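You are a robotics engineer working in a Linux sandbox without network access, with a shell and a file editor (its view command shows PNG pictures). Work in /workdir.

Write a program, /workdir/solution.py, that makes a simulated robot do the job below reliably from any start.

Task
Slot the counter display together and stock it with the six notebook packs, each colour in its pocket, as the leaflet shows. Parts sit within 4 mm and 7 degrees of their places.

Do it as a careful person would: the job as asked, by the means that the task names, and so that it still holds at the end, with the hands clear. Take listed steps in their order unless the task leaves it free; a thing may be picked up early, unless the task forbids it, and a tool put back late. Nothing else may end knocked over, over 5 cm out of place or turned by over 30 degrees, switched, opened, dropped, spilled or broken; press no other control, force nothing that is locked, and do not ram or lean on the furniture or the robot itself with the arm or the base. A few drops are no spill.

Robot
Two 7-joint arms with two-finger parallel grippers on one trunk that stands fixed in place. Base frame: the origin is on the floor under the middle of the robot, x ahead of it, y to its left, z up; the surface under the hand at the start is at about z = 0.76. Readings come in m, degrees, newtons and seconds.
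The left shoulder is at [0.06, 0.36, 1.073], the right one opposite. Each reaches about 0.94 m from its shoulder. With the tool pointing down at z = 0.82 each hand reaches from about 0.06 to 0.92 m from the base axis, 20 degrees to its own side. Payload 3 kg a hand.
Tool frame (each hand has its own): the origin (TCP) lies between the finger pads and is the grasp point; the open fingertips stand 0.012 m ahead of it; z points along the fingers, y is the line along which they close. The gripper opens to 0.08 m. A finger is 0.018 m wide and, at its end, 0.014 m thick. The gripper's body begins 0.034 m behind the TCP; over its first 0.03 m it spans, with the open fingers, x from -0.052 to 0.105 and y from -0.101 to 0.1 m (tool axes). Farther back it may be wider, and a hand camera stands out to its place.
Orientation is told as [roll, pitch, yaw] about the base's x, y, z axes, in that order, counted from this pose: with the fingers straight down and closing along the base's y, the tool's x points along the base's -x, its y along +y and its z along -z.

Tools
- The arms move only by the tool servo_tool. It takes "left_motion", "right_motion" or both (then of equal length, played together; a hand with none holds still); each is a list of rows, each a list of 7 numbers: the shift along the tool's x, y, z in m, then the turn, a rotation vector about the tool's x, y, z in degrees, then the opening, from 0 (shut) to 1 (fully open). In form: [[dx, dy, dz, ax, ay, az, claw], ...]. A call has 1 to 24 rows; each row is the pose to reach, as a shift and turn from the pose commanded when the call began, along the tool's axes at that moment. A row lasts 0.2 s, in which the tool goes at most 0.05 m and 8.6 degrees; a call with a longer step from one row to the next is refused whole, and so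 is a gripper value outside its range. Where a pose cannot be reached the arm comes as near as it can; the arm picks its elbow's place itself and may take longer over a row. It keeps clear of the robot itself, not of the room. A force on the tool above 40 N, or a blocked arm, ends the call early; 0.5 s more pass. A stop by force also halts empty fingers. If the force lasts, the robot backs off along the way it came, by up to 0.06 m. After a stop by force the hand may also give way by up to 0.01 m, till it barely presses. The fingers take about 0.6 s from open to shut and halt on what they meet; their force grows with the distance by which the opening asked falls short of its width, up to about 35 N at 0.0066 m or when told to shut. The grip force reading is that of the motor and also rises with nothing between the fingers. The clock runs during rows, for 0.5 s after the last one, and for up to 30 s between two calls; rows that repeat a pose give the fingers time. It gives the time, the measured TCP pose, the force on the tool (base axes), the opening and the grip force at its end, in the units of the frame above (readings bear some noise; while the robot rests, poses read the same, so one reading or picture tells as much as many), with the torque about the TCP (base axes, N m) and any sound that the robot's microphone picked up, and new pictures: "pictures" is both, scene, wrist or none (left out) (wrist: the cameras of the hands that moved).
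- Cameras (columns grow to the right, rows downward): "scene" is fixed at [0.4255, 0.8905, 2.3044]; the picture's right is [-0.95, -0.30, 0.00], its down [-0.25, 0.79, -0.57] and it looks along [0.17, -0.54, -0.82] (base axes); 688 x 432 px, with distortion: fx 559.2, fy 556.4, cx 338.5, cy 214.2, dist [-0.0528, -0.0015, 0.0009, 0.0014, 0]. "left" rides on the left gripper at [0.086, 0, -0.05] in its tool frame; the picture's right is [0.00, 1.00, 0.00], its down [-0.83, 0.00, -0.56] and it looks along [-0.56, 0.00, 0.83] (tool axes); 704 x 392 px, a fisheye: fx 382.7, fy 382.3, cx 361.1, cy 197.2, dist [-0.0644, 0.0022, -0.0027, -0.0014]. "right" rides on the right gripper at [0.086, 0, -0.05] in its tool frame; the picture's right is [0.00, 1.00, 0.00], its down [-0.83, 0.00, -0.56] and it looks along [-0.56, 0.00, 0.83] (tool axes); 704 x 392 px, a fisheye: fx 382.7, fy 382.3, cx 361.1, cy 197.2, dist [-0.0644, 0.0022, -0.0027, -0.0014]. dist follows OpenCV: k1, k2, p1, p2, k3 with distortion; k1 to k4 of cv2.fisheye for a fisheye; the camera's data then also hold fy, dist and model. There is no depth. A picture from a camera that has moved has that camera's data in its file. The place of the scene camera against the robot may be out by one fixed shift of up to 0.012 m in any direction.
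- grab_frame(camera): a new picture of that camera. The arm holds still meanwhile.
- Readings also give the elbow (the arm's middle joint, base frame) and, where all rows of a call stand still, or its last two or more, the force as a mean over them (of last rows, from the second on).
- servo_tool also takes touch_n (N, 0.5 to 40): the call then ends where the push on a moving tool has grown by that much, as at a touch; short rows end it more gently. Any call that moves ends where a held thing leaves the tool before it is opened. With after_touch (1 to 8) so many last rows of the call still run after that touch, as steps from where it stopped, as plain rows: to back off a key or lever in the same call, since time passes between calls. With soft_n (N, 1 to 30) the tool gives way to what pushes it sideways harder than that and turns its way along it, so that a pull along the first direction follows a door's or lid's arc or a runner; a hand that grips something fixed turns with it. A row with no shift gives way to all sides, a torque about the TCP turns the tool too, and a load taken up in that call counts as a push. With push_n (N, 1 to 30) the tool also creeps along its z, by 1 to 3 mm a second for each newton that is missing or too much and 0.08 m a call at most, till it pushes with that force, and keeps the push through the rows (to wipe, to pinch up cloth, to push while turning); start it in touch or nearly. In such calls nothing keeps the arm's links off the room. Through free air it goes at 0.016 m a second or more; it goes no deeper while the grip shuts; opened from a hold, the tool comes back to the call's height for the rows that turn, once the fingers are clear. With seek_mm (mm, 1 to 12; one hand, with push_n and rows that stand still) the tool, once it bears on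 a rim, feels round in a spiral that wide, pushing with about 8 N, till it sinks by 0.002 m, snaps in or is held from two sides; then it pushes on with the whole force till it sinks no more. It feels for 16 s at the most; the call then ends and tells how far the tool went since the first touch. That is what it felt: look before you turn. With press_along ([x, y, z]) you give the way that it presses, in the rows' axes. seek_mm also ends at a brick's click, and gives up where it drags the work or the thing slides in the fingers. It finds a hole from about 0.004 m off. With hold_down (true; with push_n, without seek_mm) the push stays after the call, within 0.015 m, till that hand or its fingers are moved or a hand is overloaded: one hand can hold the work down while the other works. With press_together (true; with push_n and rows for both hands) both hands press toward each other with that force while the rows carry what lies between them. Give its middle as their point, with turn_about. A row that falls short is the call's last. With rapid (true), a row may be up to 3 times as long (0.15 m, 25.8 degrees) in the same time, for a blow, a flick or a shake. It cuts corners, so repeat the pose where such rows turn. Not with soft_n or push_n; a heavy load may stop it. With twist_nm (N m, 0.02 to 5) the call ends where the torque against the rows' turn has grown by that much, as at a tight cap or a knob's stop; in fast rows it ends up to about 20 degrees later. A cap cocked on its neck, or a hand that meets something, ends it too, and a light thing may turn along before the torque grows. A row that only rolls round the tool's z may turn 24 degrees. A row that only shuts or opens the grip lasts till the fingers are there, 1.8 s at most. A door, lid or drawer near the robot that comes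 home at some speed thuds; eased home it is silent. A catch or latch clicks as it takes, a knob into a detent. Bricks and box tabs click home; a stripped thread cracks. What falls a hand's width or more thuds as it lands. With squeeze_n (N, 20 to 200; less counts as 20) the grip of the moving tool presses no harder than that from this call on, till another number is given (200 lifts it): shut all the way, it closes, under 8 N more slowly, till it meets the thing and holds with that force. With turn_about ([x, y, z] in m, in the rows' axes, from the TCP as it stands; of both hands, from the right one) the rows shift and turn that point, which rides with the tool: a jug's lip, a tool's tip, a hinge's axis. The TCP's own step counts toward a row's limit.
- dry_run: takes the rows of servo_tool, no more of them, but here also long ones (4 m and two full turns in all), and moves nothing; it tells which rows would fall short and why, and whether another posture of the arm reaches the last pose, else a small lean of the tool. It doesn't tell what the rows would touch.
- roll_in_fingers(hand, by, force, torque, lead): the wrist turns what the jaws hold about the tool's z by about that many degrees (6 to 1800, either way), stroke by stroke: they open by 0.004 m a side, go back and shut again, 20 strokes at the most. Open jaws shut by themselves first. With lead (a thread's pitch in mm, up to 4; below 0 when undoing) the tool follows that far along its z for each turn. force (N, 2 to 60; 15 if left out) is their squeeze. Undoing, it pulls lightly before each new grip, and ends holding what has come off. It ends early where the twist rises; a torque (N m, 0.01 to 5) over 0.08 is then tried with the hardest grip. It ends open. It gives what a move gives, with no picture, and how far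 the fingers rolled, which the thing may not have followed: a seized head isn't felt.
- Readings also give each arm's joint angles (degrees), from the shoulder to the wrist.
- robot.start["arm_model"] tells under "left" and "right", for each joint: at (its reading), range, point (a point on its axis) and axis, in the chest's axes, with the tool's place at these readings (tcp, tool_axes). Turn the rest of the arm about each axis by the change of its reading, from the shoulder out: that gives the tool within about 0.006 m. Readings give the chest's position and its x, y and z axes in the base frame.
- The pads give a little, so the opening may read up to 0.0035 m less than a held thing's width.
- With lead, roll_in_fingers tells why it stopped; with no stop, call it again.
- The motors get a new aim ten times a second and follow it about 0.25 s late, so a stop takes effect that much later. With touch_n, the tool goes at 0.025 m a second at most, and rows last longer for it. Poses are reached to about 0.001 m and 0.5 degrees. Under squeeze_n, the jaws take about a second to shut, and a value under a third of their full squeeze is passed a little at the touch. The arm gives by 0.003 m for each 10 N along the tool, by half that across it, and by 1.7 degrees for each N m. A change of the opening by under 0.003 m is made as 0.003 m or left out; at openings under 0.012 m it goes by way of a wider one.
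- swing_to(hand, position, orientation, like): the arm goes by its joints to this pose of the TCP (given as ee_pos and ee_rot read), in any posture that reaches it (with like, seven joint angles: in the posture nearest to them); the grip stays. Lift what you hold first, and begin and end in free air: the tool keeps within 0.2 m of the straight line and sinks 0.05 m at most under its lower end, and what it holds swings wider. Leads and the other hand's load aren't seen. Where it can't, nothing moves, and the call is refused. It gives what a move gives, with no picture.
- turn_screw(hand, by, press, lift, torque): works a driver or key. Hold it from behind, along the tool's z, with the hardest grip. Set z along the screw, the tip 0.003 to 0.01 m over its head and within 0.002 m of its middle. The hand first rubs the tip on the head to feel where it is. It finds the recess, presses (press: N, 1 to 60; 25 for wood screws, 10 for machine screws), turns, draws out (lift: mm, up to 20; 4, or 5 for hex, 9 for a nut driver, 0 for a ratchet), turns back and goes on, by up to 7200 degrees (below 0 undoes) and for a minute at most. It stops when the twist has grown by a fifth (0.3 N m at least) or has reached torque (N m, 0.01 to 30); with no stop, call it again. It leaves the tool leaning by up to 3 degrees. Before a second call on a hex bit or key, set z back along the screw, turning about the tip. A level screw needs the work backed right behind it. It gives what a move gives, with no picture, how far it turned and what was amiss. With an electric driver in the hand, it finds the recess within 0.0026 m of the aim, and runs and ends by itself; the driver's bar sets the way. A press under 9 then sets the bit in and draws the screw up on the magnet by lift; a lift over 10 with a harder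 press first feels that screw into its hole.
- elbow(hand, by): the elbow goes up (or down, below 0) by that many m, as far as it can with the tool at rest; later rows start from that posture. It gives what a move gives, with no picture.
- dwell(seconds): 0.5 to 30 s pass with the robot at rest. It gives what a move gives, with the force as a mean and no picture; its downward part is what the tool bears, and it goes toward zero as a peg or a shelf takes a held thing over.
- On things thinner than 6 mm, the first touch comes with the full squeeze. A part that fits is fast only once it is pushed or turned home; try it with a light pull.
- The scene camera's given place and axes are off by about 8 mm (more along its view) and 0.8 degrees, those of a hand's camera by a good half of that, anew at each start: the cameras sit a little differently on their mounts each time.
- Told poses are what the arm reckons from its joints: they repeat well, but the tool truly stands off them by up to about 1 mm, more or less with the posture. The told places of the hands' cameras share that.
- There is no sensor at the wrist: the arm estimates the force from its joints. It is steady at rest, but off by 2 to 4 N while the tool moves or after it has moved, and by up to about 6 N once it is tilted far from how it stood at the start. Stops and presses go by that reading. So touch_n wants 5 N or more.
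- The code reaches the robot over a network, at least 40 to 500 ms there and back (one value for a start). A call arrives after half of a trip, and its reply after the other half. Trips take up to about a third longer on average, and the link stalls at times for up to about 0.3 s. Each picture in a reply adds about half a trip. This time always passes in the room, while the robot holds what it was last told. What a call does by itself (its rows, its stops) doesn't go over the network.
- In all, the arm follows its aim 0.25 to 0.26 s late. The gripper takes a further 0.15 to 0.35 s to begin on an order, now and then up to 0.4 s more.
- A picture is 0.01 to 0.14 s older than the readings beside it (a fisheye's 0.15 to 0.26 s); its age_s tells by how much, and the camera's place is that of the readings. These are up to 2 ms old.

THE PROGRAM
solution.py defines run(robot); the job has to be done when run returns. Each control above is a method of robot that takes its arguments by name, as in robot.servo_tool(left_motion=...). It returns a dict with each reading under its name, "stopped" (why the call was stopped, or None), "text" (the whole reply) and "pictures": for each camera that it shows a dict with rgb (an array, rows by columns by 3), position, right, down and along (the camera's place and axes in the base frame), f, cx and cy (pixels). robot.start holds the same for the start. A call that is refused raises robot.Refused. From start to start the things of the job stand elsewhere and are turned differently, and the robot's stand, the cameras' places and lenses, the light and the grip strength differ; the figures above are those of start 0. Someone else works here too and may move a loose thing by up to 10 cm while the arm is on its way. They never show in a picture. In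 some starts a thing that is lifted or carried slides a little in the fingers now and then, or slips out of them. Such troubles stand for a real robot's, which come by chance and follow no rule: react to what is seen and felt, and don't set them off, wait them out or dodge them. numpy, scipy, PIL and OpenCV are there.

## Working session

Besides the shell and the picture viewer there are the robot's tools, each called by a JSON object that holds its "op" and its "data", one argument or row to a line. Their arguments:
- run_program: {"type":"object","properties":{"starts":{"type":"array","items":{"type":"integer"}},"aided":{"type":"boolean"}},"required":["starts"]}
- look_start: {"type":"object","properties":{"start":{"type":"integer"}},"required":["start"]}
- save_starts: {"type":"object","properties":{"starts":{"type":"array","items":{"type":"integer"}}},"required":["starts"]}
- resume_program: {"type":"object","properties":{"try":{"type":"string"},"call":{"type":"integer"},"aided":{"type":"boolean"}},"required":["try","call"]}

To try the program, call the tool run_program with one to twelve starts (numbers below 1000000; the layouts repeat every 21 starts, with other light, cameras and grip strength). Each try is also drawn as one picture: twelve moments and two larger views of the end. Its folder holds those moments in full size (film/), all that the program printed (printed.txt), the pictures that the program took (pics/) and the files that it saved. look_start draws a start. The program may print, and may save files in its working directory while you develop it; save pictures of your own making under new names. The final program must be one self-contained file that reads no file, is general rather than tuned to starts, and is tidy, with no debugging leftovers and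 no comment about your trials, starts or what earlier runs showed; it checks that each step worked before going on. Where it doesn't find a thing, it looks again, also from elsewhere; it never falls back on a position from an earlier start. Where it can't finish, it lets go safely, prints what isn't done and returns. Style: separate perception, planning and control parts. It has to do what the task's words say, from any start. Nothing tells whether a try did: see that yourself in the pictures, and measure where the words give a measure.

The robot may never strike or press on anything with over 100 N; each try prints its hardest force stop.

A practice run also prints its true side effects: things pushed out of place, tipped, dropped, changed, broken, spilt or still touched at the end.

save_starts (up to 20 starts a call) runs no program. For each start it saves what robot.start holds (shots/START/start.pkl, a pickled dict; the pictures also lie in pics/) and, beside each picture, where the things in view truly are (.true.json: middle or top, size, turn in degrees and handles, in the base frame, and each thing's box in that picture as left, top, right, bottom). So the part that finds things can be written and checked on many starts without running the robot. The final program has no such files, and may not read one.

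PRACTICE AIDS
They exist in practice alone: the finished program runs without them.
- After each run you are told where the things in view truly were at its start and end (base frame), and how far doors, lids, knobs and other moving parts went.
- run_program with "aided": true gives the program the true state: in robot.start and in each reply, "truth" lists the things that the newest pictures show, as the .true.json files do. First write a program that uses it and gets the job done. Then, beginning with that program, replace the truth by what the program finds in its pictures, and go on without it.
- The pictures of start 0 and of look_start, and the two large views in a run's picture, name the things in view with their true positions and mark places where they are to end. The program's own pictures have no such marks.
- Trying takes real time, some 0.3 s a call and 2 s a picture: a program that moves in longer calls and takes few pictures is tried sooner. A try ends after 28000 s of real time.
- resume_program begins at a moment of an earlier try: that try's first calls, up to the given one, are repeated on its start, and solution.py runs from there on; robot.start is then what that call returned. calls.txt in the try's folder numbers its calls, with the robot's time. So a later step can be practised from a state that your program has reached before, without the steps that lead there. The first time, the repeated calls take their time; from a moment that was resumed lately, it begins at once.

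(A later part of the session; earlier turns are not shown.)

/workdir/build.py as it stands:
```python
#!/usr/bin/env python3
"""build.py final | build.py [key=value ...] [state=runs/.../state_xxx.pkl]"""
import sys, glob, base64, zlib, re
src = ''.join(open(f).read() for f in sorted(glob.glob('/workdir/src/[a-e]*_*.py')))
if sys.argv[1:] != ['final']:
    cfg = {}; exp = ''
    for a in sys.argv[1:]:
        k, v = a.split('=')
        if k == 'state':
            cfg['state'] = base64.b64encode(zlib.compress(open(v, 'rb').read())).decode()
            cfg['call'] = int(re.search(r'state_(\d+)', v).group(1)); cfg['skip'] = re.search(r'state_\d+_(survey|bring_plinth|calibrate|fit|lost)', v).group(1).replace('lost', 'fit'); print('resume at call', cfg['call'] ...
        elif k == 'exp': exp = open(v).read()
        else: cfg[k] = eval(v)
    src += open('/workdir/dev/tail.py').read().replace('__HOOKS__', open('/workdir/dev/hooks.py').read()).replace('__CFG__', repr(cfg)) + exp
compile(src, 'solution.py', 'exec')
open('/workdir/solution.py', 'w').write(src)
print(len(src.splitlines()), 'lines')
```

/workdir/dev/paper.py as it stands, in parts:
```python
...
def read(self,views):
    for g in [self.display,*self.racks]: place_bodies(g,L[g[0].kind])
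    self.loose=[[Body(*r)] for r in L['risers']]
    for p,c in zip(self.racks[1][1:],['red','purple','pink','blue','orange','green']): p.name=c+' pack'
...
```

```bash
cd /workdir && sed -n 1,330p src/c_planning.py
```

```text
# ======================================================================================
# PLANNING
# ======================================================================================

DOWN = np.diag([-1.0, 1.0, -1.0, 1.0])          # the tool with its fingers straight down
SIDE = {"left": 1, "right": -1}
OTHER = {"left": "right", "right": "left"}
SHOULDER = {hand: np.array([0.06, 0.36 * SIDE[hand], 1.073]) for hand in HANDS}
UPPER_ARM, FOREARM, FOREARM_KINK, WRIST_OFFSET, WRIST_TO_TCP = 0.3266, 0.3928, 12.0, 0.088, 0.207
LONGEST_STRETCH, SHORTEST_STRETCH, FARTHEST_ACROSS = 0.711, 0.24, 0.28
TWIST_MIDDLE, TWIST_SPAN = -45.0, 157.0         # of the last joint
MOST_BEND, MOST_ROLL = 135.0, 115.0             # between forearm and tool, and about the forearm
STEEPEST = 67.0                                 # the tool's tilt near to things
STAND_OFF = 0.065                               # of a hand that looks at what it is about to grip
APPROACH = (0, 0.015, 0.03, STAND_OFF)          # where its room is checked on the way in
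WAY_IN = 0.008                                  # from fingertips to a part, when they begin to feel their way
HANDS_APART, WRISTS_APART = 0.025, 0.2
CAMERA_IN_TOOL, CAMERA_DIP = np.array([0.086, 0, -0.05]), 56.0


def tool_pose(position, yaw=0.0, pitch=0.0):
    return pose(position, yaw, pitch) @ DOWN


def backed_off(tool, distance):
    return tool @ pose((0, 0, -distance))


def dot(first, second):
    return (first * second).sum(-1, keepdims=True)


def tilt_of(tools):
    """How far the fingers point away from straight down."""
    return np.degrees(np.arccos(np.clip(-tools[..., 2, 2], -1, 1)))


class Wrist:
    """How an arm with its elbow up holds the tool, or each of several tools."""

    def __init__(self, hand, tools):
        axis = tools[..., :3, 2]
        forearm = flange = tools[..., :3, 3] - WRIST_TO_TCP * axis - SHOULDER[hand]
        for _ in range(2):
            out = unit(forearm - dot(forearm, axis) * axis)
            centre = flange - WRIST_OFFSET * out
            length = np.sqrt(dot(centre, centre))
            cosine = (length ** 2 + FOREARM ** 2 - UPPER_ARM ** 2) / (2 * length * FOREARM)
            droop = np.arccos(np.clip(cosine, -1, 1)) + np.radians(FOREARM_KINK)
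            under = unit(centre * centre[..., 2:] / length ** 2 - EZ)
            forearm = centre / length * np.cos(droop) + under * np.sin(droop)
        twist = np.degrees(np.arctan2(-dot(out, tools[..., :3, 1]), -dot(out, tools[..., :3, 0])))[..., 0]
        self.stretch, self.twist = length[..., 0], wrap(SIDE[hand] * twist - TWIST_MIDDLE)
        self.bend = np.degrees(np.arccos(np.clip(dot(forearm, axis)[..., 0], -1, 1)))
        self.roll = np.degrees(np.arccos(np.clip(dot(unit(np.cross(forearm, axis)), unit(np.cross(EZ, centre)))[..., 0], -1, 1)))
        self.forearm = np.zeros(tools.shape)
        self.forearm[..., :3, :] = np.stack([np.cross(np.cross(axis, out), forearm), np.cross(axis, out), forearm,
                                             centre + SHOULDER[hand]], -1)
        self.forearm[..., 3, 3] = 1


def reaches(hand, tools):
    wrist = Wrist(hand, tools)
    easy = (tilt_of(tools) < 25) | (wrist.roll <= np.minimum(4 * wrist.bend - 20, MOST_ROLL)) & (wrist.bend <= MOST_BEND)
    return (easy & (SHORTEST_STRETCH <= wrist.stretch) & (wrist.stretch <= LONGEST_STRETCH)
            & (np.abs(wrist.twist) <= TWIST_SPAN) & (-SIDE[hand] * tools[..., 1, 3] <= FARTHEST_ACROSS))


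def within_reach(hand, tool):
    """The pose, drawn toward the shoulder as far as the arm's length demands."""
    for _ in range(6):
        excess = Wrist(hand, tool).stretch - LONGEST_STRETCH
        if excess <= 0:
            break
        tool = pose(unit((SHOULDER[hand] - tool[:3, 3]) * (1, 1, 0)) * (excess + 0.0003)) @ tool
    return tool


def leg(hand, start, end, step=0.04, turn=7.5):
    """Poses along a straight line, with the tool turning the way round that the wrist can go."""
    def coordinates(tool):
        tilt = unit(np.cross(-EZ, tool[:3, 2])) * tilt_of(tool)
        out = tool[:3, 3] - SHOULDER[hand]
        middle = np.degrees(np.arctan2(out[1], out[0])) + TWIST_MIDDLE * SIDE[hand]
        yaw = yaw_of(step_pose([0, 0, 0, *-tilt]) @ tool @ DOWN)
        return np.r_[tool[:3, 3], tilt[:2], middle + wrap(yaw - middle)]

    first, change = coordinates(start), coordinates(end) - coordinates(start)
    if gap_between(start, end)[1] < 10:
        change[5] = wrap(change[5])
    count = int(max(np.linalg.norm(change[:3]) / step, np.linalg.norm(change[3:]) / turn)) + 1
    return [step_pose([*values[:5], 0]) @ pose(yaw=values[5]) @ DOWN
            for values in (first + change * (i + 1) / count for i in range(count))]


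def box_gaps(first, second, poses):
    """For each pose of the first boxes in the frame of the second, a lower bound of their
    distance, from the axes that may separate them. Boxes come as (lows, highs)."""
    turns = poses[:, :3, :3]
    own, eye = turns.transpose(0, 2, 1), np.broadcast_to(np.eye(3), turns.shape)
    mixed = np.cross(eye[:, :, None], own[:, None] + (1e-7, 2e-7, 3e-7)).reshape(-1, 9, 3)
    axes = np.concatenate([eye, own, unit(mixed)], axis=1)
    middles = (first[0] + first[1]) / 2 @ own + poses[:, None, :3, 3]
    at_first = axes @ middles.transpose(0, 2, 1)
    half_first = np.abs(axes @ turns) @ (first[1] - first[0]).T / 2
    at_second, half_second = axes @ (second[0] + second[1]).T / 2, np.abs(axes) @ (second[1] - second[0]).T / 2
    gaps = np.abs(at_first[..., None] - at_second[:, :, None]) - half_first[..., None] - half_second[:, :, None]
    return gaps.max(1).min((1, 2))


def clearance(movers, poses, scene, most=0.06):
    """For each pose, the room between the scene and the bodies that ride in that pose's frame."""
    poses = np.reshape(poses, (-1, 4, 4))
    room = np.full(len(poses), most)
    for mover, body in itertools.product(movers, scene):
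        relative = inverse(body.pose) @ poses @ mover.pose
        middles = relative[:, :3, :3] @ mover.shape.middle + relative[:, :3, 3]
        outside = np.maximum(np.abs(middles - body.shape.middle) - body.shape.size / 2, 0)
        near = np.linalg.norm(outside, axis=1) - np.linalg.norm(mover.shape.size) / 2 < room
        if near.any():
            gaps = box_gaps((mover.shape.lows, mover.shape.highs), (body.shape.lows, body.shape.highs),
                            relative[near])
            room[near] = np.minimum(room[near], gaps)
    return room


def room_for(body, places, scene, most=0.06):
    """The room that a body would have in each of these places."""
    return clearance([Body(body.kind, np.eye(4), body.shape)], places, scene, most)


def hand_movers(opening, hold=None):
    """The bodies that ride with a tool: the hand, and what it holds."""
    movers = hand_bodies(np.eye(4), opening)
    return movers + [Body(hold.part.kind, inverse(hold.grip))] if hold else movers


def route(hand, start, goal, movers, scene):
    """Up, across and down, at the lowest height that leaves enough room. Returns the poses and that room."""
    floor, scene = max(start[2, 3], goal[2, 3]), [*scene, TABLE]
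    at_start, at_goal = clearance(movers, [start, goal], scene)
    wanted, best = min(0.04, 0.9 * at_goal), None
    for height in np.arange(floor, max(1.33, floor + 0.01), 0.02):
        corners = [start, *(within_reach(hand, raised(end, height - end[2, 3])) for end in (start, goal)), goal]
        pairs = list(zip(corners, corners[1:]))
        up, across, down = (clearance(movers, leg(hand, *pair, 0.012, 4), scene).min() for pair in pairs)
        up -= min(at_start, 0)
        room = min(across, wanted) + 3 * min(up, down, 0)
        if best is None or room > best[0] + 0.002:
            best = room, min(across, up, down), pairs
        if room >= wanted or across >= wanted and up < 0:
            break
    _, room, pairs = best
    path = [tool for pair in pairs if max(gap_between(*pair)) > 1e-4 for tool in leg(hand, *pair)]
    return [within_reach(hand, tool) for tool in path[:-1]] + [goal], room


def way_out(part, tool, movers, scene):
    """The shift that lifts a gripped part from among the things round it."""
    axes = [axis * np.sign(axis[2]) for axis in part.pose[:3, :3].T]
    ways = [way for way in (*axes, EZ, -tool[:3, 2]) if way[2] > 0.5]

    def room_along(start, way):
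        path = [pose(way * lift) @ start for lift in np.arange(0.006, 0.12, 0.008)]
        return np.minimum(clearance(movers, path, scene), 0.001).mean()

    way = max(ways, key=lambda way: room_along(tool, way) + 0.0005 * way[2])
    lifts = np.arange(0.035, 0.13, 0.015)
    return way * next((lift for lift in lifts if room_along(pose(way * lift) @ tool, EZ) > 0), lifts[-1])


def lift_for(movers, tool, scene, room):
    """How far the tool has to be raised till its bodies have that much room."""
    lifts = np.arange(0, 0.3, 0.001)
    enough = clearance(movers, [raised(tool, lift) for lift in lifts], scene, room + 0.001) >= room
    return lifts[np.argmax(enough)]


class Grasp:
    """A way to take a part: the hand, the tool's pose in the part's frame, the width between
    the fingers and how far they reach down the part's sides; once it is chosen, also the part."""

    def __init__(self, hand, grip, width, depth, cost):
        self.hand, self.grip, self.width, self.depth, self.cost = hand, grip, width, depth, cost
        self.part, self.first_grip = None, grip

    @property
    def gape(self):
        """How far the fingers open round the part."""
        return min(FULL_OPENING, self.width + (0.006 if self.width == PACK_THICKNESS else 0.011))

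    @property
    def flat_grip(self):
        """The grip as the pads allow it: the part lies flat between them, and can only slide and turn there."""
        return self.first_grip @ step_pose(pose_step(inverse(self.first_grip) @ self.grip) * (1, 0, 1, 0, 1, 0))

    def changed(self, **values):
        grasp = copy.copy(self)
        vars(grasp).update(values)
        return grasp


def both_ways(*values):
    return sorted({sign * value for value in values for sign in (-1, 1)})


# The plain grips on an upright part: places along its top edge, depths of the fingertips under
# that edge, and turns of the tool about its closing line. Deep grips bear a part that slides a little.
PLAIN_GRIPS = {
    "panel": ((NOTCH_AT[-1],), (0.04, 0.032, 0.024), (0,)),
    **dict.fromkeys([*BOARD_HEIGHT, "header"],
                    (both_ways(0, 0.035, 0.05, 0.058, 0.068), (0.04, 0.032, 0.024, 0.018, 0.013), (0,))),
    "low riser": (both_ways(0, 0.015, 0.03), (0.024, 0.013), both_ways(0, 20)),
    "tall riser": (both_ways(0, 0.015, 0.03), (0.04, 0.026, 0.013), both_ways(0, 20)),
    "pack": (both_ways(0, 0.012, 0.024, 0.034), (0.036, 0.027, 0.0175), both_ways(0, 15, 30)),
    "post": (both_ways(0, 0.007), (0.04, 0.024), both_ways(*range(0, 70, 6))),
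}


def grasps_along(shape, frame, width, alongs, depths, pitches):
    """The grasps over one side of a part. The frame's z points out of that side, its y is the closing line."""
    found = []
    for along, depth, pitch, yaw in itertools.product(alongs, depths, pitches, (0, 180)):
        grip = frame @ tool_pose((along, 0, FINGER_TIP - depth)) @ pose(pitch=pitch, yaw=yaw)
        sight = inverse(grip) @ pose(shape.middle)
        poor_view = sight[0, 3] > 0.002
        lever = np.linalg.norm(np.cross(grip[:3, 3] - shape.middle, frame[:3, 2]))
        found.append(Grasp(None, grip, width, depth, 20 * lever - 100 * depth + abs(pitch) / 20 + 2 * poor_view))
    rooms = clearance(hand_movers(found[0].gape), [grasp.grip for grasp in found], [Body("part", np.eye(4), shape)])
    return [grasp.changed(hand=hand) for grasp, room in zip(found, rooms) if room > 0.0003 for hand in HANDS]


@functools.cache
def plain_grasps(kind):
    shape = SHAPES[kind]
    return grasps_along(shape, pose(shape.size * EZ), PACK_THICKNESS if kind == "pack" else shape.size[1], *PLAIN_GRIPS[kind])


def pinches(kind):
    """The blocks of a part that fit between the fingers, each with the axis along which they close."""
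    shape = SHAPES[kind]
    low, high = shape.lows.min(0), shape.highs.max(0)
    if kind == "pack":
        return [(shape.lows[1] * (1, 1, 0), shape.highs[1], 1)]
    found = [(low, high, axis) for axis in range(3) if shape.size[axis] < FULL_OPENING - 0.004]
    if kind == "panel":
        found.append((low, np.array([2 * NOTCH_AT[0] - low[0], high[1], BOARD_HEIGHT["price board"] + SLOT_DEPTH]), 2))
    return found


def side_frames(low, high, closing):
    """The four sides of a block round its closing line: each one's frame, its length, and the depth under it."""
    size, axes = high - low, np.eye(3)
    for out in (sign * axes[axis] for axis in range(3) if axis != closing for sign in (1, -1)):
        frame = pose((low + high + out * size) / 2)
        frame[:3, :3] = np.transpose([np.cross(axes[closing], out), axes[closing], out])
        yield frame, np.abs(frame[:3, 0]) @ size, np.abs(out) @ size


@functools.cache
def all_grasps(kind):
    """The grasps for a part that lies in any pose."""
    shape, found = SHAPES[kind], []
    for low, high, closing in pinches(kind):
        for frame, length, room in side_frames(low, high, closing):
            span = max(0.0, length / 2 - 0.012)
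            alongs = np.linspace(-span, span, 1 + 2 * round(span / 0.024))
            depths = (0.002, 0.008) if room <= PLATE else [d for d in (0.012, 0.024, 0.038) if d < room + 0.011]
            pitches = both_ways(0, 15, 30) if room <= PLATE else both_ways(0, 20, 40, 60)
            found += grasps_along(shape, frame, round((high - low)[closing], 4), alongs, depths, pitches)
    on_part = [np.any(np.all((shape.lows - 0.003 < point) & (point < shape.highs + 0.003), axis=1))
               for point in (apply(grasp.grip, (0, 0, FINGER_TIP - min(grasp.depth / 2, 0.009))) for grasp in found)]
    found = list(itertools.compress(found, on_part))
    if kind == "pack":
        for frame, _, room in side_frames(shape.lows[0], shape.highs[0], 2):
            if room < 0.05:
                found += grasps_along(shape, frame, shape.highs[0, 2], both_ways(0.055), (0.02, 0.012), (0,))
    return plain_grasps(kind) + [grasp.changed(cost=grasp.cost + 1.5 + 3 * (abs(grasp.grip[2, 1]) > 0.5)) for grasp in found]


def hold_for(part, grasp):
    """The opening to ask for and the hardest squeeze: the risers are light cartons."""
    if "riser" in part.kind:
        return grasp.width - 0.004, 20
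    return 0.0, 24 if grasp.width == PACK_THICKNESS else 200


def turns_of(part):
    """The turns that a part may have in its place."""
    return same_outline(part.shape) if part.reversible else [np.eye(4)]


def in_reach(options, place):
    """The grasps with which their hands can come to the part there, hold it and lift it a little."""
    found = []
    for hand in HANDS:
        own = [grasp for grasp in options if grasp.hand == hand]
        tools = place @ np.reshape([grasp.grip for grasp in own], (-1, 4, 4))
        outside = tools @ step_pose(np.outer([-grasp.depth - WAY_IN for grasp in own], np.eye(6)[2]))
        able = (reaches(hand, tools) & reaches(hand, raised(tools, 0.035)) & reaches(hand, outside)
                & (tilt_of(tools) <= STEEPEST))
        strain = 3 * np.maximum(Wrist(hand, tools).stretch - 0.5, 0) + np.maximum(tilt_of(tools) - 30, 0) / 15
        found += [own[i].changed(cost=own[i].cost + strain[i]) for i in np.flatnonzero(able)]
    return found


def with_room(options, place, scene, backs=(0,), least=0.0015, ample=0.0075):
    """The grasps whose hands have room there, and on the last stretch of their way in; the best first."""
    for back in backs:
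        found = []
        for gape in {grasp.gape for grasp in options}:
            own = [grasp for grasp in options if grasp.gape == gape]
            tools = backed_off(place @ np.array([grasp.grip for grasp in own]), back)
            rooms = clearance(hand_movers(gape if back < STAND_OFF else FULL_OPENING), tools, scene, ample)
            found += [grasp.changed(cost=grasp.cost + (back == 0) * 200 * (ample - room))
                      for grasp, room in zip(own, rooms) if room >= least]
        options = found
    return sorted(options, key=lambda grasp: grasp.cost)


def usable(options, place, scene, backs=(0,), least=0.0015):
    """The grasps for which hand and forearm have reach and room with the part at that place."""
    found, arm = [], [Body("forearm", np.eye(4), LOWER_ARM)]
    options = with_room(in_reach(options, place), place, [*scene, TABLE], backs, least, least + 0.006)
    for hand in HANDS:
        own = [grasp for grasp in options if grasp.hand == hand]
        if own:
            tools = place @ np.array([grasp.grip for grasp in own])
```

```bash
cd /workdir && sed -n 330,600p src/c_planning.py
```

```text
            tools = place @ np.array([grasp.grip for grasp in own])
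            rooms = [clearance(arm, Wrist(hand, backed_off(tools, back)).forearm, [*scene, TABLE], 0.01)
                     for back in {0, max(backs)}]
            found += itertools.compress(own, np.min(rooms, axis=0) >= 0.005)
    return sorted(found, key=lambda grasp: grasp.cost)


def ways_to_take(part, options, scene, least=0.0015):
    """The grasps with which the part can be taken where it is; those that have snagged come last.
    A board that leans toward the part gives way to the fingers."""
    def snags(grasp):
        return sum(np.abs(grasp.grip - grip).max() < 0.4 and gap_between(grasp.grip, grip)[0] < 0.02 for grip in part.snags)

    leaning = [body for body in scene if body is not part and body.shape.size[1] == PLATE and leans(body)]
    firm = [body for body in scene if body is not part and body not in leaning]
    firm += [Body(body.kind, stood_up(body.pose)) for body in leaning]
    options = usable(options, part.pose, firm, APPROACH, least)
    options = with_room(options, part.pose, leaning, least=-0.006, ample=least)
    return sorted((grasp.changed(part=part, cost=grasp.cost + 2.5 * snags(grasp)) for grasp in options), key=cost_of)


class Goal:
    """Where a part is to go: its poses there, the things round it, and from how high it may be let go."""

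    def __init__(self, part, place, scene, drop=0.0):
        self.places, self.drop = [place @ turn for turn in turns_of(part)], drop
        self.scene = [body for body in scene if body is not part]

    def ways(self, options, least=0.0015, backs=(0,)):
        """The grasps that suit the goal, each with the pose that it gives the part; the best first."""
        found = [(grasp, place) for place in self.places
                 for grasp in usable(options, raised(place, self.drop), self.scene, backs, least)]
        return sorted(found, key=lambda way: way[0].cost)


def plan_grasp(part, scene, goal=None, least=0.0015):
    """The best plain grasp that has reach and room both where the part is and at its goal."""
    options = ways_to_take(part, plain_grasps(part.kind), scene, least)
    if goal is not None:
        options = [grasp for grasp, _ in goal.ways(options)]
    return options[0] if options else None


def cost_of(grasp):
    return np.inf if grasp is None else grasp.cost


def plan_pick(part, scene, goal):
    """A grasp for a part in any pose: one that suits the goal, or else one that leads to such a grasp
    by way of the table or of the other hand."""
    grasp = plan_grasp(part, scene, goal)
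    if grasp is not None and not part.snags:
        return grasp
    options, others = ways_to_take(part, all_grasps(part.kind), scene), [body for body in scene if body is not part]
    direct = next((grasp for grasp, _ in goal.ways(options)), None)
    options = [grasp for grasp in options if grasp.cost + 6 < cost_of(direct)]
    if not options:
        return direct
    takers = [grasp for grasp, _ in goal.ways(all_grasps(part.kind))]
    givers = options[:6] + options[6::1 + len(options) // 30]
    stops = [] if direct else plan_stops(part, goal, others)
    ways = itertools.chain((grasp for stop in stops for grasp, _ in stop.ways(options)),
                           (giver for giver in givers if any(meetings(giver, takers, others))),
                           (giver for giver in givers[:12] if any(relays(giver, takers, others))))
    return next(ways, direct)


def plan_stops(part, goal, scene):
    """The ways to stand a riser or a pack on the table for a new grip: first those from which it can
    go to the goal, then those from which it can go to one of these."""
    turns = {"pack": [pose()], "low riser": [pose(), pose(pitch=90)],
             "tall riser": [pose(), pose(pitch=90), pose(roll=90)]}.get(part.kind, [])
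    spots = [spot for spot in table_spots(np.array([0.5, 0, TABLE_Z]), (-0.45, 0.45)) if not yaw_of(spot)]
    rooms = clearance([Body("spot", np.eye(4), Shape().block(0.1, 0.1, 0.15))], spots, scene, 0.1)
    sides = np.array([spot[1, 3] for spot in spots])
    spots = [spots[np.argmax(np.where(side * sides > 0.1, rooms, -1) - 0.01 * np.abs(sides))] for side in SIDE.values()]
    places = [come_to_rest(part.shape, spot @ pose(yaw=yaw) @ turn @ pose(-part.shape.middle))
              for spot in spots for turn in turns for yaw in range(0, 180 if part.reversible else 360, 45)]
    stops = [Goal(part, place, scene) for place in places if room_for(part, place, scene)[0] >= 0.015]

    def grips(ways):
        return {(grasp.hand, grasp.grip.tobytes()): grasp.cost for grasp, _ in ways[::-1]}

    offers, found = {stop: grips(stop.ways(all_grasps(part.kind), 0.003, APPROACH)) for stop in stops}, []
    wanted = grips(goal.ways(all_grasps(part.kind))) if stops else {}
    for _ in range(2):
        costs = {stop: min((cost + wanted[key] for key, cost in offer.items() if key in wanted), default=np.inf)
                 for stop, offer in offers.items() if stop not in found}
        level = sorted((stop for stop in costs if costs[stop] < np.inf), key=costs.get)
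        wanted = {key: cost + costs[stop] for stop in level[::-1] for key, cost in offers[stop].items()}
        found += level
    return found


MEETINGS = np.array([pose((x, y, z), yaw, pitch, roll) for x in (0.45, 0.55, 0.68) for y in (0, 0.13, -0.13)
                     for z in (0.93, 1.02, 1.12) for yaw in both_ways(0, 30) for pitch in both_ways(0, 25)
                     for roll in both_ways(0, 20)])


def meetings(giver, takers, scene):
    """The ways in which one hand can offer its part so that the other gets one of the takers' grasps:
    each as that grasp and the part's pose."""
    part = giver.part
    giving = [body for back in (0, 0.04) for body in hand_bodies(backed_off(giver.grip, back), giver.gape)]
    wrist = apply(giver.grip, (0, 0, -WRIST_TO_TCP))
    takers = [grasp for grasp in takers if grasp.hand != giver.hand
              and np.linalg.norm(apply(grasp.grip, (0, 0, -WRIST_TO_TCP)) - wrist) > WRISTS_APART]
    takers = with_room(takers, np.eye(4), giving, (0, 0.035, STAND_OFF), HANDS_APART, HANDS_APART + 0.006)
    for taker in takers[:6] + takers[6::1 + len(takers) // 14]:
        grips = {grasp.hand: grasp.grip for grasp in (giver, taker)}
        across = unit(apply(grips["left"], (0, 0, -WRIST_TO_TCP)) - apply(grips["right"], (0, 0, -WRIST_TO_TCP)))
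        up = -grips["left"][:3, 2] - grips["right"][:3, 2] + 0.05 * (grips["left"][:3, 0] + grips["right"][:3, 0])
        up = unit(up - (up @ across) * across)
        frame = pose((giver.grip + taker.grip)[:3, 3] / 2)
        frame[:3, :3] = np.transpose([np.cross(across, up), across, up])
        places = MEETINGS @ inverse(frame)
        able, strain = np.ones(len(places), bool), 3 * places[:, 2, 3] + 2 * np.abs(places[:, 1, 3])
        for hand, back in itertools.product(HANDS, (0, STAND_OFF)):
            tools = backed_off(places @ grips[hand], back)
            arm = Wrist(hand, tools)
            able &= reaches(hand, tools) & (tilt_of(tools) < 100)
            strain += (tilt_of(tools) / 70) ** 2 + ((arm.bend - 70) / 70) ** 2 + (arm.twist / TWIST_SPAN) ** 4
        movers = [Body(part.kind, np.eye(4)), *giving, *hand_bodies(backed_off(taker.grip, 0.03), FULL_OPENING)]
        places = places[able][np.argsort(strain[able])[:60]]
        places = places[clearance(movers, places, [*scene, TABLE]) >= 0.05]
        if len(places):
            yield taker.changed(part=part), places[0]


def relays(giver, takers, scene):
    """The meetings after which the first hand can take the part back with one of the takers' grasps."""
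    firm = [grasp for grasp in all_grasps(giver.part.kind) if grasp.depth > 0.02]
    return (meeting for meeting in meetings(giver, firm, scene) if any(meetings(meeting[0], takers, scene)))


def cautious_steps(distance, narrows):
    """Steps along a way; they are shortest round the depths at which something may be met."""
    depths = np.linspace(0, distance, int(np.ceil(max(distance, 0) / 0.0011)) + 1)[1:]
    near = np.abs(depths[:, None] - narrows).min(1) < 0.0045
    return depths[near | (np.arange(len(depths))[::-1] % 3 == 0)]


POST_LEAN, POST_INSET = 8.0, 0.003


def post_corner(hand):
    """Toward which corner of its hole a post is led: the back one on the hand's own side."""
    return np.array([-SIDE[hand], 1.0, 0])


def entering_pose(kind, place, hand):
    """How a part goes down toward its place: a panel with its back corner first, a post leaning
    with one corner well inside the hole, and a part for a pocket a little off the back wall."""
    if kind == "panel":
        corner = pose((0.07, 0, 0))
        return place @ corner @ pose(pitch=2.5) @ inverse(corner)
    if kind == "post":
        way = post_corner(hand)
        corner = pose(place[:3, 3] + way * POST_SIDE / 2)
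        return corner @ step_pose([*-way * POST_INSET, *np.cross(EZ, way) * POST_LEAN]) @ inverse(corner) @ place
    return pose((0, -0.0015 * (kind in POCKETED), 0)) @ place


def plan_true_up(post, place, scene, hands):
    """A wide grasp round the top of a leaning post, were it upright, that closes along its lean."""
    closing = np.argmax(np.abs((inverse(place) @ post.pose)[:2, 2]))
    options = [grasp.changed(width=0.032) for grasp in all_grasps("post")
               if grasp.hand in hands and abs(grasp.grip[closing, 1]) > 0.9 and grasp.grip[2, 3] > POST_LENGTH - 0.02]
    return next(iter(usable(options, place, scene, (0, STAND_OFF))), None)


def looking_pose(target, bearing, distance, dip=CAMERA_DIP, tilt=0.0):
    """The tool's pose whose camera sees the target from that far, along that bearing and dip."""
    tool = tool_pose((0, 0, 0), bearing, -tilt)
    ray = pose(yaw=bearing, pitch=dip)[:3, 0]
    return pose(target - distance * ray - apply(tool, CAMERA_IN_TOOL)) @ tool


def plan_lookout(hand, target, bearings, scene, keep_off=(), distances=(0.24, 0.28, 0.32, 0.36, 0.4, 0.45),
                 slants=((45, 0), (35, 12), (60, 0))):
    """Where an empty hand can stand to see the target: near to it, and along a liked bearing."""
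    options = itertools.product(enumerate(bearings), enumerate(distances), enumerate(slants))
    movers = hand_movers(FULL_OPENING)
    for (_, bearing), (_, distance), (_, slant) in sorted(options, key=lambda o: sum(rank for rank, _ in o)):
        tool = looking_pose(target, bearing, distance, *slant)
        if (reaches(hand, tool) and tool[2, 3] > TABLE_Z + 0.06 and clearance(movers, tool, scene)[0] >= 0.03
                and clearance(movers, tool, keep_off, 0.08)[0] >= 0.07):
            return tool
    return None


TABLE_FRONT = 0.39                              # no thing is set down nearer than this
SITE_X, SITE_YAW = 0.53, -90.0
SITE_SHIFT, SITE_TURN = 0.018, 6.0              # how near to the site is near enough


def plan_site(plinth, scene):
    """Where the display is to be built: facing the robot, in reach of both hands, clear of the racks."""
    sites = [pose((SITE_X, y, TABLE_Z), SITE_YAW) for y in np.arange(-0.12, 0.121, 0.01)]
    deep = Body("plinth", pose((0, 0.05, 0)), Shape().block(*plinth.shape.size[:2] + (0, 0.1), PLINTH_TOP))
    room = clearance([deep], sites, scene, 0.06)
    return sites[int(np.argmax(room - 0.2 * np.abs([site[1, 3] for site in sites])))]


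def turn_to(place, goal):
    return wrap(yaw_of(goal) - yaw_of(place))


def swept_by(plinth, site):
    """The room that the plinth takes on its way to the site, and with the fingertips that turn it there."""
    shift, turn = site[:3, 3] - plinth.pose[:3, 3], turn_to(plinth.pose, site)
    wide = Shape().block(*plinth.shape.size[:2] + 0.04 * (abs(turn) > SITE_TURN), PLINTH_TOP)
    return ([Body("plinth", pose(shift * share) @ plinth.pose) for share in np.linspace(0, 1, 6)]
            + [Body("plinth", site @ pose(yaw=-turn * share), wide) for share in np.linspace(0, 1, 2 + int(abs(turn) / 12))])


def free_run(hand, tools, scene):
    """The first of these poses, as far as the shut hand has reach and room."""
    tools = list(itertools.takewhile(lambda tool: reaches(hand, tool), tools))
    return tools and tools[:np.argmin(np.r_[clearance(hand_movers(0.0), tools, scene, 0.01) >= 0.008, False])]


def plan_drag(plinth, site, scene):
    """Fingertips on the plinth's leading rim draw it toward the site; it lags a little behind them.
    Returns the hand and its poses."""
    shift = 1.06 * (site[:3, 3] - plinth.pose[:3, 3])
    heading, rim = unit(shift @ plinth.pose[:3, :3]), plinth.shape.size[:2] / 2 - 0.017
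    point = apply(plinth.pose, heading / np.max(np.abs(heading[:2]) / rim) + (PLINTH_TOP + FINGER_TIP) * EZ)
    runs = [(hand, free_run(hand, [tool_pose(point + shift * share, yaw * SIDE[hand])
                                   for share in np.linspace(0, 1, 20)], scene))
            for hand, yaw in itertools.product(HANDS, (-90, -45, -135, 0))]
    return max(((hand, run) for hand, run in runs if len(run) > 3), default=None,
               key=lambda option: len(option[1]) - Wrist(option[0], option[1][0]).stretch)


def plan_carry(plinth, site, scene):
    """Both hands take the plinth between their shut fingertips, and slide and turn it toward the site
    as far as they can. Returns each hand's pose in the plinth's frame, and the plinth's poses."""
    turn, half, movers = turn_to(plinth.pose, site), plinth.shape.size / 2, hand_movers(0.0)
    shift = site[:3, 3] - plinth.pose[:3, 3]
    places = [pose(shift * min(1, share * max(1, abs(turn) / 30))) @ plinth.pose @ pose(yaw=turn * share)
              for share in np.linspace(0, 1, 3 + int(abs(turn) / 3 + np.linalg.norm(shift) / 0.01))]

    def holds(hand, out):
        sideways = np.copysign(1, turn) * np.cross(EZ, out)
        for share, yaw in itertools.product(both_ways(0, 0.5, 1), range(0, 360, 45)):
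            lever = share * min(0.07, np.abs(sideways) @ half - 0.025)
            away = np.abs(out) @ half + np.abs(out @ pose(yaw=yaw)[:3, :3]) @ (0.009, 0.017, 0) + 0.011
            grip = tool_pose(out * away + sideways * lever + (0.014 + FINGER_TIP) * EZ, yaw)
            tools = itertools.takewhile(lambda tool: SIDE[hand] * (tool[1, 3] - plinth.pose[1, 3]) > 0.06,
                                        (place @ grip for place in places))
            run = free_run(hand, tools, scene)
            if len(run) >= min(4, len(places)):
                yield grip, lever, len(run), SIDE[hand] * run[len(run) // 2][1, 0]

    options = []
    for out in (EX, EY, -EX, -EY):
        for pair in itertools.product(holds("left", out), holds("right", -out)):
            grips, levers, counts, cameras_out = zip(*pair)
            if 0 <= sum(levers) <= 0.08:
                options.append((min(counts) + sum(cameras_out) / 2 - 10 * abs(levers[0] - levers[1]), min(counts), grips))
    for _, count, (left, right) in sorted(options, key=lambda option: -option[0]):
        if clearance(movers, inverse(right) @ left, movers, 0.1)[0] >= 0.085:
            return {"left": left, "right": right}, places[:count]
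    return None


def plan_touch(part, shifts, scene):
    """A hand and its poses, to draw the part through these shifts with a fingertip on its leading half."""
    for lead in (0.02, 0.035, 0):
        over = part.middle + lead * unit(shifts[-1, :3, 3]) + 0.3 * EZ
```

```bash
cd /workdir && cat dev/x_drop.py; cat dev/pp.sh; cat > /tmp/t2.py <<'EOF'
exec(open('/workdir/dev/lib.py').read())
import glob
for run,call in (('028_start21',194),('028_start21',590),('028_start24',663),('028_start29',844)):
    print(run,call, sorted(glob.glob(f'/workdir/runs/{run}/state_*'))[-6:])
EOF
python /tmp/t2.py; (bash dev/pp.sh > /tmp/pp.txt 2>&1; tail -30 /tmp/pp.txt)
```

```text
_rng = np.random.default_rng(_CFG.get('seed', 0))
_ins = Job.insert
def _drop_insert(s, hand, place):
    i = 20 - len(s.steps_left())
    if i in _CFG['drops']:
        _CFG['drops'].remove(i)
        hold = s.held[hand]; part = hold.part
        for _ in range(3000):
            p = pose((_rng.uniform(.45, .8), _rng.uniform(-.45, .5), TABLE_Z + _CFG.get('dropz', 0.07)), _rng.uniform(0, 360), _rng.uniform(-25, 25), _rng.choice([-1, 1]) * _rng.uniform(12, 30))
            tool = p @ hold.grip
            if reaches(hand, tool) and room_for(part, raised(p, -0.07), s.table.scene(), 0.1)[0] > _CFG.get('droproom', 0.05) and clearance(s.movers(hand), tool, [TABLE, *s.table.scene()])[0] > 0.03: break
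        s.go(hand, tool)
        _log('TESTDROP', part.name, _fmt(p))
        r = s.arms.robot
        r.servo_tool(**{hand + '_motion': [[0, 0, 0, 0, 0, 0, 1]] * 5})
        r.servo_tool(**{hand + '_motion': [[0, 0, -0.03 * k, 0, 0, 0, 1] for k in (1, 2)] + [[0, 0, -0.06, 0, 0, 0, s.arms.claw[hand]]] * 5})
        s.arms.state = r.servo_tool(**{hand + '_motion': [[0, 0, 0, 0, 0, 0, s.arms.claw[hand]]]})
        s.arms.aim[hand] = s.arms.tool(hand)
        s.arms.follow({hand: [s.arms.aim[hand]]})
    return _ins(s, hand, place)
Job.insert = _drop_insert
cd /workdir/dev
F='s/panel:l57d40/P/g; s/lowris/lr/g; s/tallri/tr/g; s/ calls.*pics//; s/priceb/b1/; s/lowboa/b2/; s/highbo/b3/; s/tallbo/b4/; s/header/H/g; s/bluepa/k1/; s/orange/k2/; s/redpac/k3/; s/greenp/k4/; s/pinkpa/k5/; s/purple/k6/'
(python paper.py 0 1 2 3 4 5 6 7 8 9 > /tmp/p1 2>&1 &  python paper.py 10 11 12 13 14 15 16 17 18 19 >/tmp/p2 2>&1; wait); cat /tmp/p1 /tmp/p2 | sed -e "$F" | cut -c1-560
028_start21 194 ['/workdir/runs/028_start21/state_1049_lost.pkl', '/workdir/runs/028_start21/state_1062_lost.pkl', '/workdir/runs/028_start21/state_1068_lost.pkl', '/workdir/runs/028_start21/state_1075_fit_post.pkl', '/workdir/runs/028_start21/state_1108_fit_post.pkl', '/workdir/runs/028_start21/state_1146_fit_header.pkl']
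028_start21 590 ['/workdir/runs/028_start21/state_1049_lost.pkl', '/workdir/runs/028_start21/state_1062_lost.pkl', '/workdir/runs/028_start21/state_1068_lost.pkl', '/workdir/runs/028_start21/state_1075_fit_post.pkl', '/workdir/runs/028_start21/state_1108_fit_post.pkl', '/workdir/runs/028_start21/state_1146_fit_header.pkl']
028_start24 663 ['/workdir/runs/028_start24/state_0915_fit_post.pkl', '/workdir/runs/028_start24/state_0918_fit_post.pkl', '/workdir/runs/028_start24/state_0921_fit_header.pkl', '/workdir/runs/028_start24/state_0972_fit_header.pkl', '/workdir/runs/028_start24/state_0972_lost.pkl', '/workdir/runs/028_start24/state_0976_fit_header.pkl']
028_start29 844 ['/workdir/runs/028_start29/state_0844_fit_header.pkl', '/workdir/runs/028_start29/state_0844_lost.pkl', '/workdir/runs/028_start29/state_0851_fit_header.pkl', '/workdir/runs/028_start29/state_0914_fit_header.pkl', '/workdir/runs/028_start29/state_0914_lost.pkl', '/workdir/runs/028_start29/state_0923_fit_header.pkl']
0 [ 0.53 -0.05] tr:r0d40 lr:l0d24 dr20 carry100/13 carry80/13 carry46/0 carry41/0 carry14/0 carry14/0 P P S75/0[ lr:l0d13 b1:l0d13 ] P priceb:l-68d13 b2:l-68d13 b3:l-68d40 b4:l-35d40 S75/0[ H:l0d40 ] lr:l0d24 v101 lr:l0d24 v101 tr:r0d40 v117 tr:r0d40 v117 k1:r12d36 k2:r-12d36p15u v7 k3:r0d18 k4:r24d36 v8 k5:r0d36 v8 k6:r0d36 v8 post:r-7d40p18uc-2.3 post:r-7d40p18uc-2.4 H:l0d40 | 532 21s
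1 [ 0.5156 -0.0587] lr:r0d13 lr:l0d13 dr20 P P S95/0[ lr:l0d13 b1:l0d13 ] P priceb:l-68d13 b2:l-68d13 b3:l-68d40 b4:l-35d40 S95/0[ H:l0d40 ] lr:l0d24 v101 lr:r0d13 v90 tr:r0d40 v117 tr:r0d40 v117 k1:r34d36 k2:r0d36 k3:r0d18 k4:r0d36 v8 k5:r0d36 v8 k6:r0d36 v8 post:r-7d40p36uc0.1 post:r-7d40p42uc1.0 REACH H:l0d40 | 481 12s
2 [ 0.53 -0.06] tr:r0d40 tr:r0d40 lr:l0d13 dr20 carry-32/15 NOCARRY tr:r0d40 tr:r0d40 lr:l0d24 carry-70/0 carry-70/0 carry-65/0 carry-65/0 carry-8/0 carry-8/0 P P S65/0[ lr:l0d13 b1:l0d13 ] P priceb:l-68d13 b2:l-68d13 b3:l-68d40 b4:l-35d40 S65/0[ H:l0d40 ] lr:l0d24 v101 lr:l0d24 v101 tr:r0d40 v117 tr:r0d40 v117 k1:r0d36 k2:r-34d36 k3:r0d36 v8 k4:r0d36 v8 k5:r0d36 v8 k6:r0d36 v8 post:r-7d40p12uc-2.4 post:r-7d40p18uc-2.4 H:l0d40 | 601 19s
3 [ 0.5157 -0.0659] tr:r0d40 lr:r0d24 dr20 P P S75/0[ b1:l0d13 ] P priceb:l-68d13 b2:l-68d13 b3:l-68d40 b4:l-35d40 S75/0[ H:l0d40 ] lr:l0d24 v101 lr:r0d24 v101 tr:r0d40 v117 tr:r0d40 v117 k1:r0d18 k2:r34d36 k3:r12d36 v8 k4:r0d36 v8 k5:r0d36 v8 k6:r0d36 v8 S40/20[ post:r-7d40p24dc0.5 ] post:r-7d40p18uc-2.4 post:r-7d40p18uc-2.3 H:l0d40 | 483 11s
4 [0.5167 0.0289] tr:r0d40 lr:l0d13 dl20 P P S85/0[ lr:l0d13 b1:l0d13 ] P priceb:l-68d13 b2:l-68d13 b3:l-68d40 b4:l-35d40 S85/0[ H:l0d40 ] lr:l0d24 v101 lr:l0d24 v101 tr:r0d40 v117 tr:r30d40 v117 k1:r24d36 k2:r12d36 k3:r0d36 v8 k4:r34d36p30d v11 k5:r0d36 v8 k6:r0d36 v8 post:r-7d40p12uc-2.3 post:r-7d40p12uc-2.5 H:l0d40 | 482 11s
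5 [ 0.53 -0.  ] tr:l0d40 lr:l-30d24 dr11 NUDGE20 lr:r-30d13 dr20 carry-58/14 carry-58/14 carry-30/0 carry-30/0 P P S75/0[ tr:l0d40 b1:l0d13 ] P priceb:l-68d13 b2:l-68d13 b3:l-68d40 b4:l-35d40 S75/0[ H:l0d40 ] lr:l0d24 v101 lr:r0d24 v101 tr:l0d40 v117 tr:r0d40 v117 k1:r12d36 k2:r-12d36p15u v7 k3:r0d18 k4:r34d36 v8 k5:r0d36 v8 k6:r0d36 v8 post:r-7d40p18uc-2.2 post:r-7d40p18uc-2.3 H:l0d40 | 540 16s
6 [ 0.53 -0.1 ] tr:r0d40 lr:l0d24 lr:l0d24 dr20 carry27/14 carry16/8 carry11/6 NOCARRY tr:r0d40 OVER tr:l50d12p82dc6.3 P P S75/0[ lr:l-30d13 b1:l0d13 ] P priceb:l-68d13 b2:l-68d13 b3:l-68d40 b4:l-35d40 S75/0[ H:l0d40 ] lr:l0d24 v101 lr:l-30d24 v101 tr:r0d40 v117 tr:l0d40 v117 k1:r0d18 k2:r-12d18p15u k3:r0d36 v8 k4:r12d36 v8 k5:r0d36 v8 k6:r0d36 v8 post:r-7d40p12uc-2.4 post:r-7d40p24uc-2.1 H:l0d40 | 549 32s
7 [ 0.53 -0.06] tr:r0d40 lr:r0d24 lr:r0d24p20u dr20 carry-12/14 carry-5/6 carry-7/8 carry-7/8 P P P b1:l-68d13 b2:l-68d13 b3:l-68d40 S55/0[ H:l0d40 ] b4:l-35d40 S55/0[ H:l0d40 ] lr:r0d24 v101 lr:r0d24 v101 tr:r0d40 v117 tr:r-30d40 v117 k1:r0d18 k2:r0d36 k3:r12d36 v8 S40/0[ k6:r0d36 ] k4:r0d36 v8 S40/0[ purple:r0d36 ] k5:r0d36 v8 purple:r0d36 v8 post:r-7d40p24uc-2.1 post:r-7d40p30uc-1.8 H:l0d40 | 539 15s
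8 [ 0.516 -0.021] lr:l0d24 lr:r0d24 dr20 P P S85/0[ dl11 NUDGE40 lr:l0d24 b1:l0d13 ] P priceb:l-68d13 b2:l-68d13 b3:l-68d40 b4:l-35d40 S85/0[ H:l0d40 ] lr:l0d24 v101 TWIST lr:r-30d13p20d TWIST v92 tr:r0d40 v117 tr:r0d40 v117 k1:r0d36 k2:r0d36 k3:r0d18 k4:r0d36 v8 k5:r0d36 v8 k6:r0d36 v8 post:r-7d40p30uc-1.7 post:r-7d40p30uc-1.8 H:l0d40 | 492 13s
9 [ 0.53 -0.06] tr:r0d40 lr:r0d24 dr20 carry-12/14 carry-12/14 P P S85/0[ lr:l0d24 b1:l0d13 ] P priceb:l-68d13 b2:l-68d13 b3:l-68d40 b4:l-35d40 S85/0[ H:l0d40 ] lr:r0d24 v101 lr:l0d24 v101 tr:r0d40 v117 tr:r0d40 v117 k1:r0d18 k2:r0d18 k3:r24d36 v8 k4:r0d36 v8 k5:r0d36 v8 k6:r0d36 v8 post:r-7d40p24uc-2.0 post:r-7d40p36uc-0.2 H:l0d40 | 504 13s
10 [0.53 0.07] tr:r0d40 lr:l0d24 dl20 carry-14/15 carry-14/15 P P S85/0[ lr:l15d13 b1:l0d13 ] P priceb:l-68d13 b2:l-68d13 b3:l-68d40 b4:l-35d40 S85/0[ H:l0d40 ] lr:l0d24 v101 lr:l0d24 v101 tr:r0d40 v117 tr:r0d40 v117 k1:r0d18 k2:r12d36 k3:r24d36 v8 k4:r0d36 v8 k5:r0d36 v8 k6:r0d36 v8 post:r-7d40p24uc-1.8 post:r-7d40p24uc-2.0 H:l0d40 | 501 21s
11 [ 0.53 -0.09] tr:r0d40 lr:l0d24 lr:l0d24 dr11 NUDGE60 tr:r30d40 dr20 carry63/17 carry63/17 carry83/0 carry83/0 carry31/0 carry26/0 P P S85/0[ lr:l0d24 lr:l0d24 b1:l0d13 ] P priceb:l-68d13 b2:l-68d13 b3:l-68d40 b4:l-35d40 S85/0[ H:l0d40 ] lr:l0d24 v101 lr:l0d24 v101 tr:r0d40 v117 tr:r0d40 v117 k1:r0d36 k2:r-24d18p30uc1.9 v5 k3:r0d36 v8 k4:r0d36 v8 k5:r0d36 v8 k6:r0d36 v8 post:r-7d40p12dc-0.4 post:r-7d40p24dc-0.0 H:l0d40 | 578 20s
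12 [0.53 0.03] tr:r0d40 lr:l0d24 lr:l0d24 dl20 carry10/15 carry10/15 P P S85/0[ lr:l0d24 b1:l0d13 ] P priceb:l-68d13 b2:l-68d13 b3:l-68d40 b4:l-35d40 S85/0[ H:l0d40 ] lr:l0d24 v101 lr:l0d24 v101 tr:r0d40 v117 tr:r0d40 v117 k1:r12d36 k2:r0d36 k3:r0d36 v8 k4:r0d36 v8 k5:r0d36 v8 k6:r0d36 v8 S40/20[ post:r-7d40p36dc1.9 ] post:r-7d40p24uc-1.9 post:r-7d40p24uc-2.0 H:l0d40 | 521 14s
13 [0.517  0.0405] tr:l0d40 lr:r0d24 lr:l0d13 dl20 P P P b1:l-68d13 b2:l-68d13 b3:l-68d40 S55/0[ lr:l0d13 H:l0d40 ] b4:l-35d40 S55/0[ H:l0d40 ] lr:l0d24 v101 lr:r0d24 v101 tr:l-30d26 v103 tr:r-15d13p20u v92 k1:r0d18 k2:r0d18 k3:r0d36 v8 k4:r0d36 v8 k5:r0d36 v8 k6:r0d36 v8 S40/20[ post:r-7d40p30uc-1.2 ] post:r-7d40p24uc-1.9 post:r-7d40p24uc-2.1 H:l0d40 | 508 12s
14 [0.53 0.05] tr:l0d40 lr:r0d24 lr:r0d24 dr11 NUDGE80 dl20 carry-13/16 NOCARRY tr:l0d40 P P S75/0[ tr:l0d40 b1:l0d13 ] P priceb:l-68d13 b2:l-68d13 b3:l-68d40 b4:l-35d40 S75/0[ H:l0d40 ] lr:r0d24 v101 lr:r0d24 v101 tr:l0d40 v117 tr:r-30d40p20d v119 k1:r0d18 k2:r0d27p15u k3:r0d36 v8 k4:r0d36 v8 k5:r0d36 v8 k6:r0d36 v8 post:r-7d40p12uc-2.2 post:r-7d40p18uc-2.3 H:l0d40 | 533 15s
15 [ 0.5174 -0.0809] tr:r0d40 lr:l0d24 lr:r0d13p20u dr20 P P S75/0[ lr:l0d24 b1:l0d13 ] P priceb:l-68d13 b2:l-68d13 b3:l-68d40 b4:l-35d40 S75/0[ H:l0d40 ] lr:l0d24 v101 lr:r15d24 v101 tr:r15d40 v117 tr:r0d40 v117 k1:r0d18 k2:r0d36 k3:r24d36 v8 k4:r0d36 v8 k5:r0d36 v8 k6:r0d36 v8 post:r-7d40p24uc-2.1 post:r-7d40p30dc0.2 H:l0d40 | 495 13s
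16 [ 0.53 -0.07] tr:r0d40 lr:l0d13 lr:r0d24 dr20 carry6/15 carry6/15 P P S95/0[ lr:l0d13 b1:l0d13 ] P priceb:l-68d13 b2:l-68d13 b3:l-68d40 b4:l-35d40 S95/0[ H:l0d40 ] lr:l0d24 v101 lr:l0d24 v101 tr:r0d40 v117 tr:r0d40 v117 k1:r0d36 k2:r0d36 k3:r0d36 v8 k4:r0d36 v8 k5:r0d36 v8 k6:r0d36 v8 post:r-7d40p18dc-0.3 post:r-7d40p30dc0.2 H:l0d40 | 511 15s
17 [0.53 0.05] lr:r0d24 dl20 carry-51/13 carry-51/13 carry-8/0 carry-8/0 P P S75/0[ lr:l0d24 b1:l0d13 ] P priceb:l-68d13 b2:l-68d13 b3:l-68d40 b4:l-35d40 S75/0[ H:l0d40 ] lr:l0d24 v101 lr:r0d24 v101 tr:r0d40 v117 tr:r0d40 v117 k1:r0d18 k2:r24d36 k3:r0d36 v8 k4:r0d36 v8 k5:r0d36 v8 k6:r0d36 v8 post:r-7d40p30uc-1.6 post:r-7d40p36uc0.1 H:l0d40 | 502 15s
18 [0.5134 0.0278] lr:l0d24 lr:r0d24 dl11 NUDGE110 tr:l30d40p20d TWIST dl20 P P P b1:l-68d13 b2:l-68d13 b3:l-68d40 S35/0[ tr:l0d40 dr11 NUDGE40 H:l0d40 ] b4:l-35d40 S35/0[ H:l0d40 ] lr:r-30d13 v90 lr:l-30d13 v90 tr:l0d40 v117 tr:r0d40 v117 k1:r0d18 k2:r0d36 k3:r0d18 k4:r0d36 v8 k5:r0d36 v8 k6:r0d36 v8 S40/20[ post:r-7d40p54dc5.3 ] post:r-7d40p30uc-1.6 post:r-7d40p36dc1.7 H:l0d40 | 527 14s
19 [ 0.5152 -0.0995] tr:r0d40 lr:l0d24 lr:l0d24 dr20 P P S95/0[ lr:l0d24 dl11 NUDGE20 b1:l0d13 ] P priceb:l-68d13 b2:l-68d13 b3:l-68d40 b4:l-35d40 S95/0[ H:l0d40 ] lr:l0d24 v101 lr:r-30d13p20d v92 tr:r-15d40 v117 tr:r30d40 v117 k1:r0d18 k2:r0d36 k3:r34d36 v8 k4:r24d36 v8 k5:r0d36 v8 k6:r0d36 v8 post:r-7d40p18uc-2.3 post:r-7d40p24uc-2.1 H:l0d40 | 506 17s
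```

```bash
cd /workdir && python build.py state=runs/029_start26/state_0298_fit_panel.pkl exp=dev/x_drop.py "drops=[3,4,7,9,11,13,17,19]" attempts=5 goon=1
```

```text
resume at call 298
3088 lines
```

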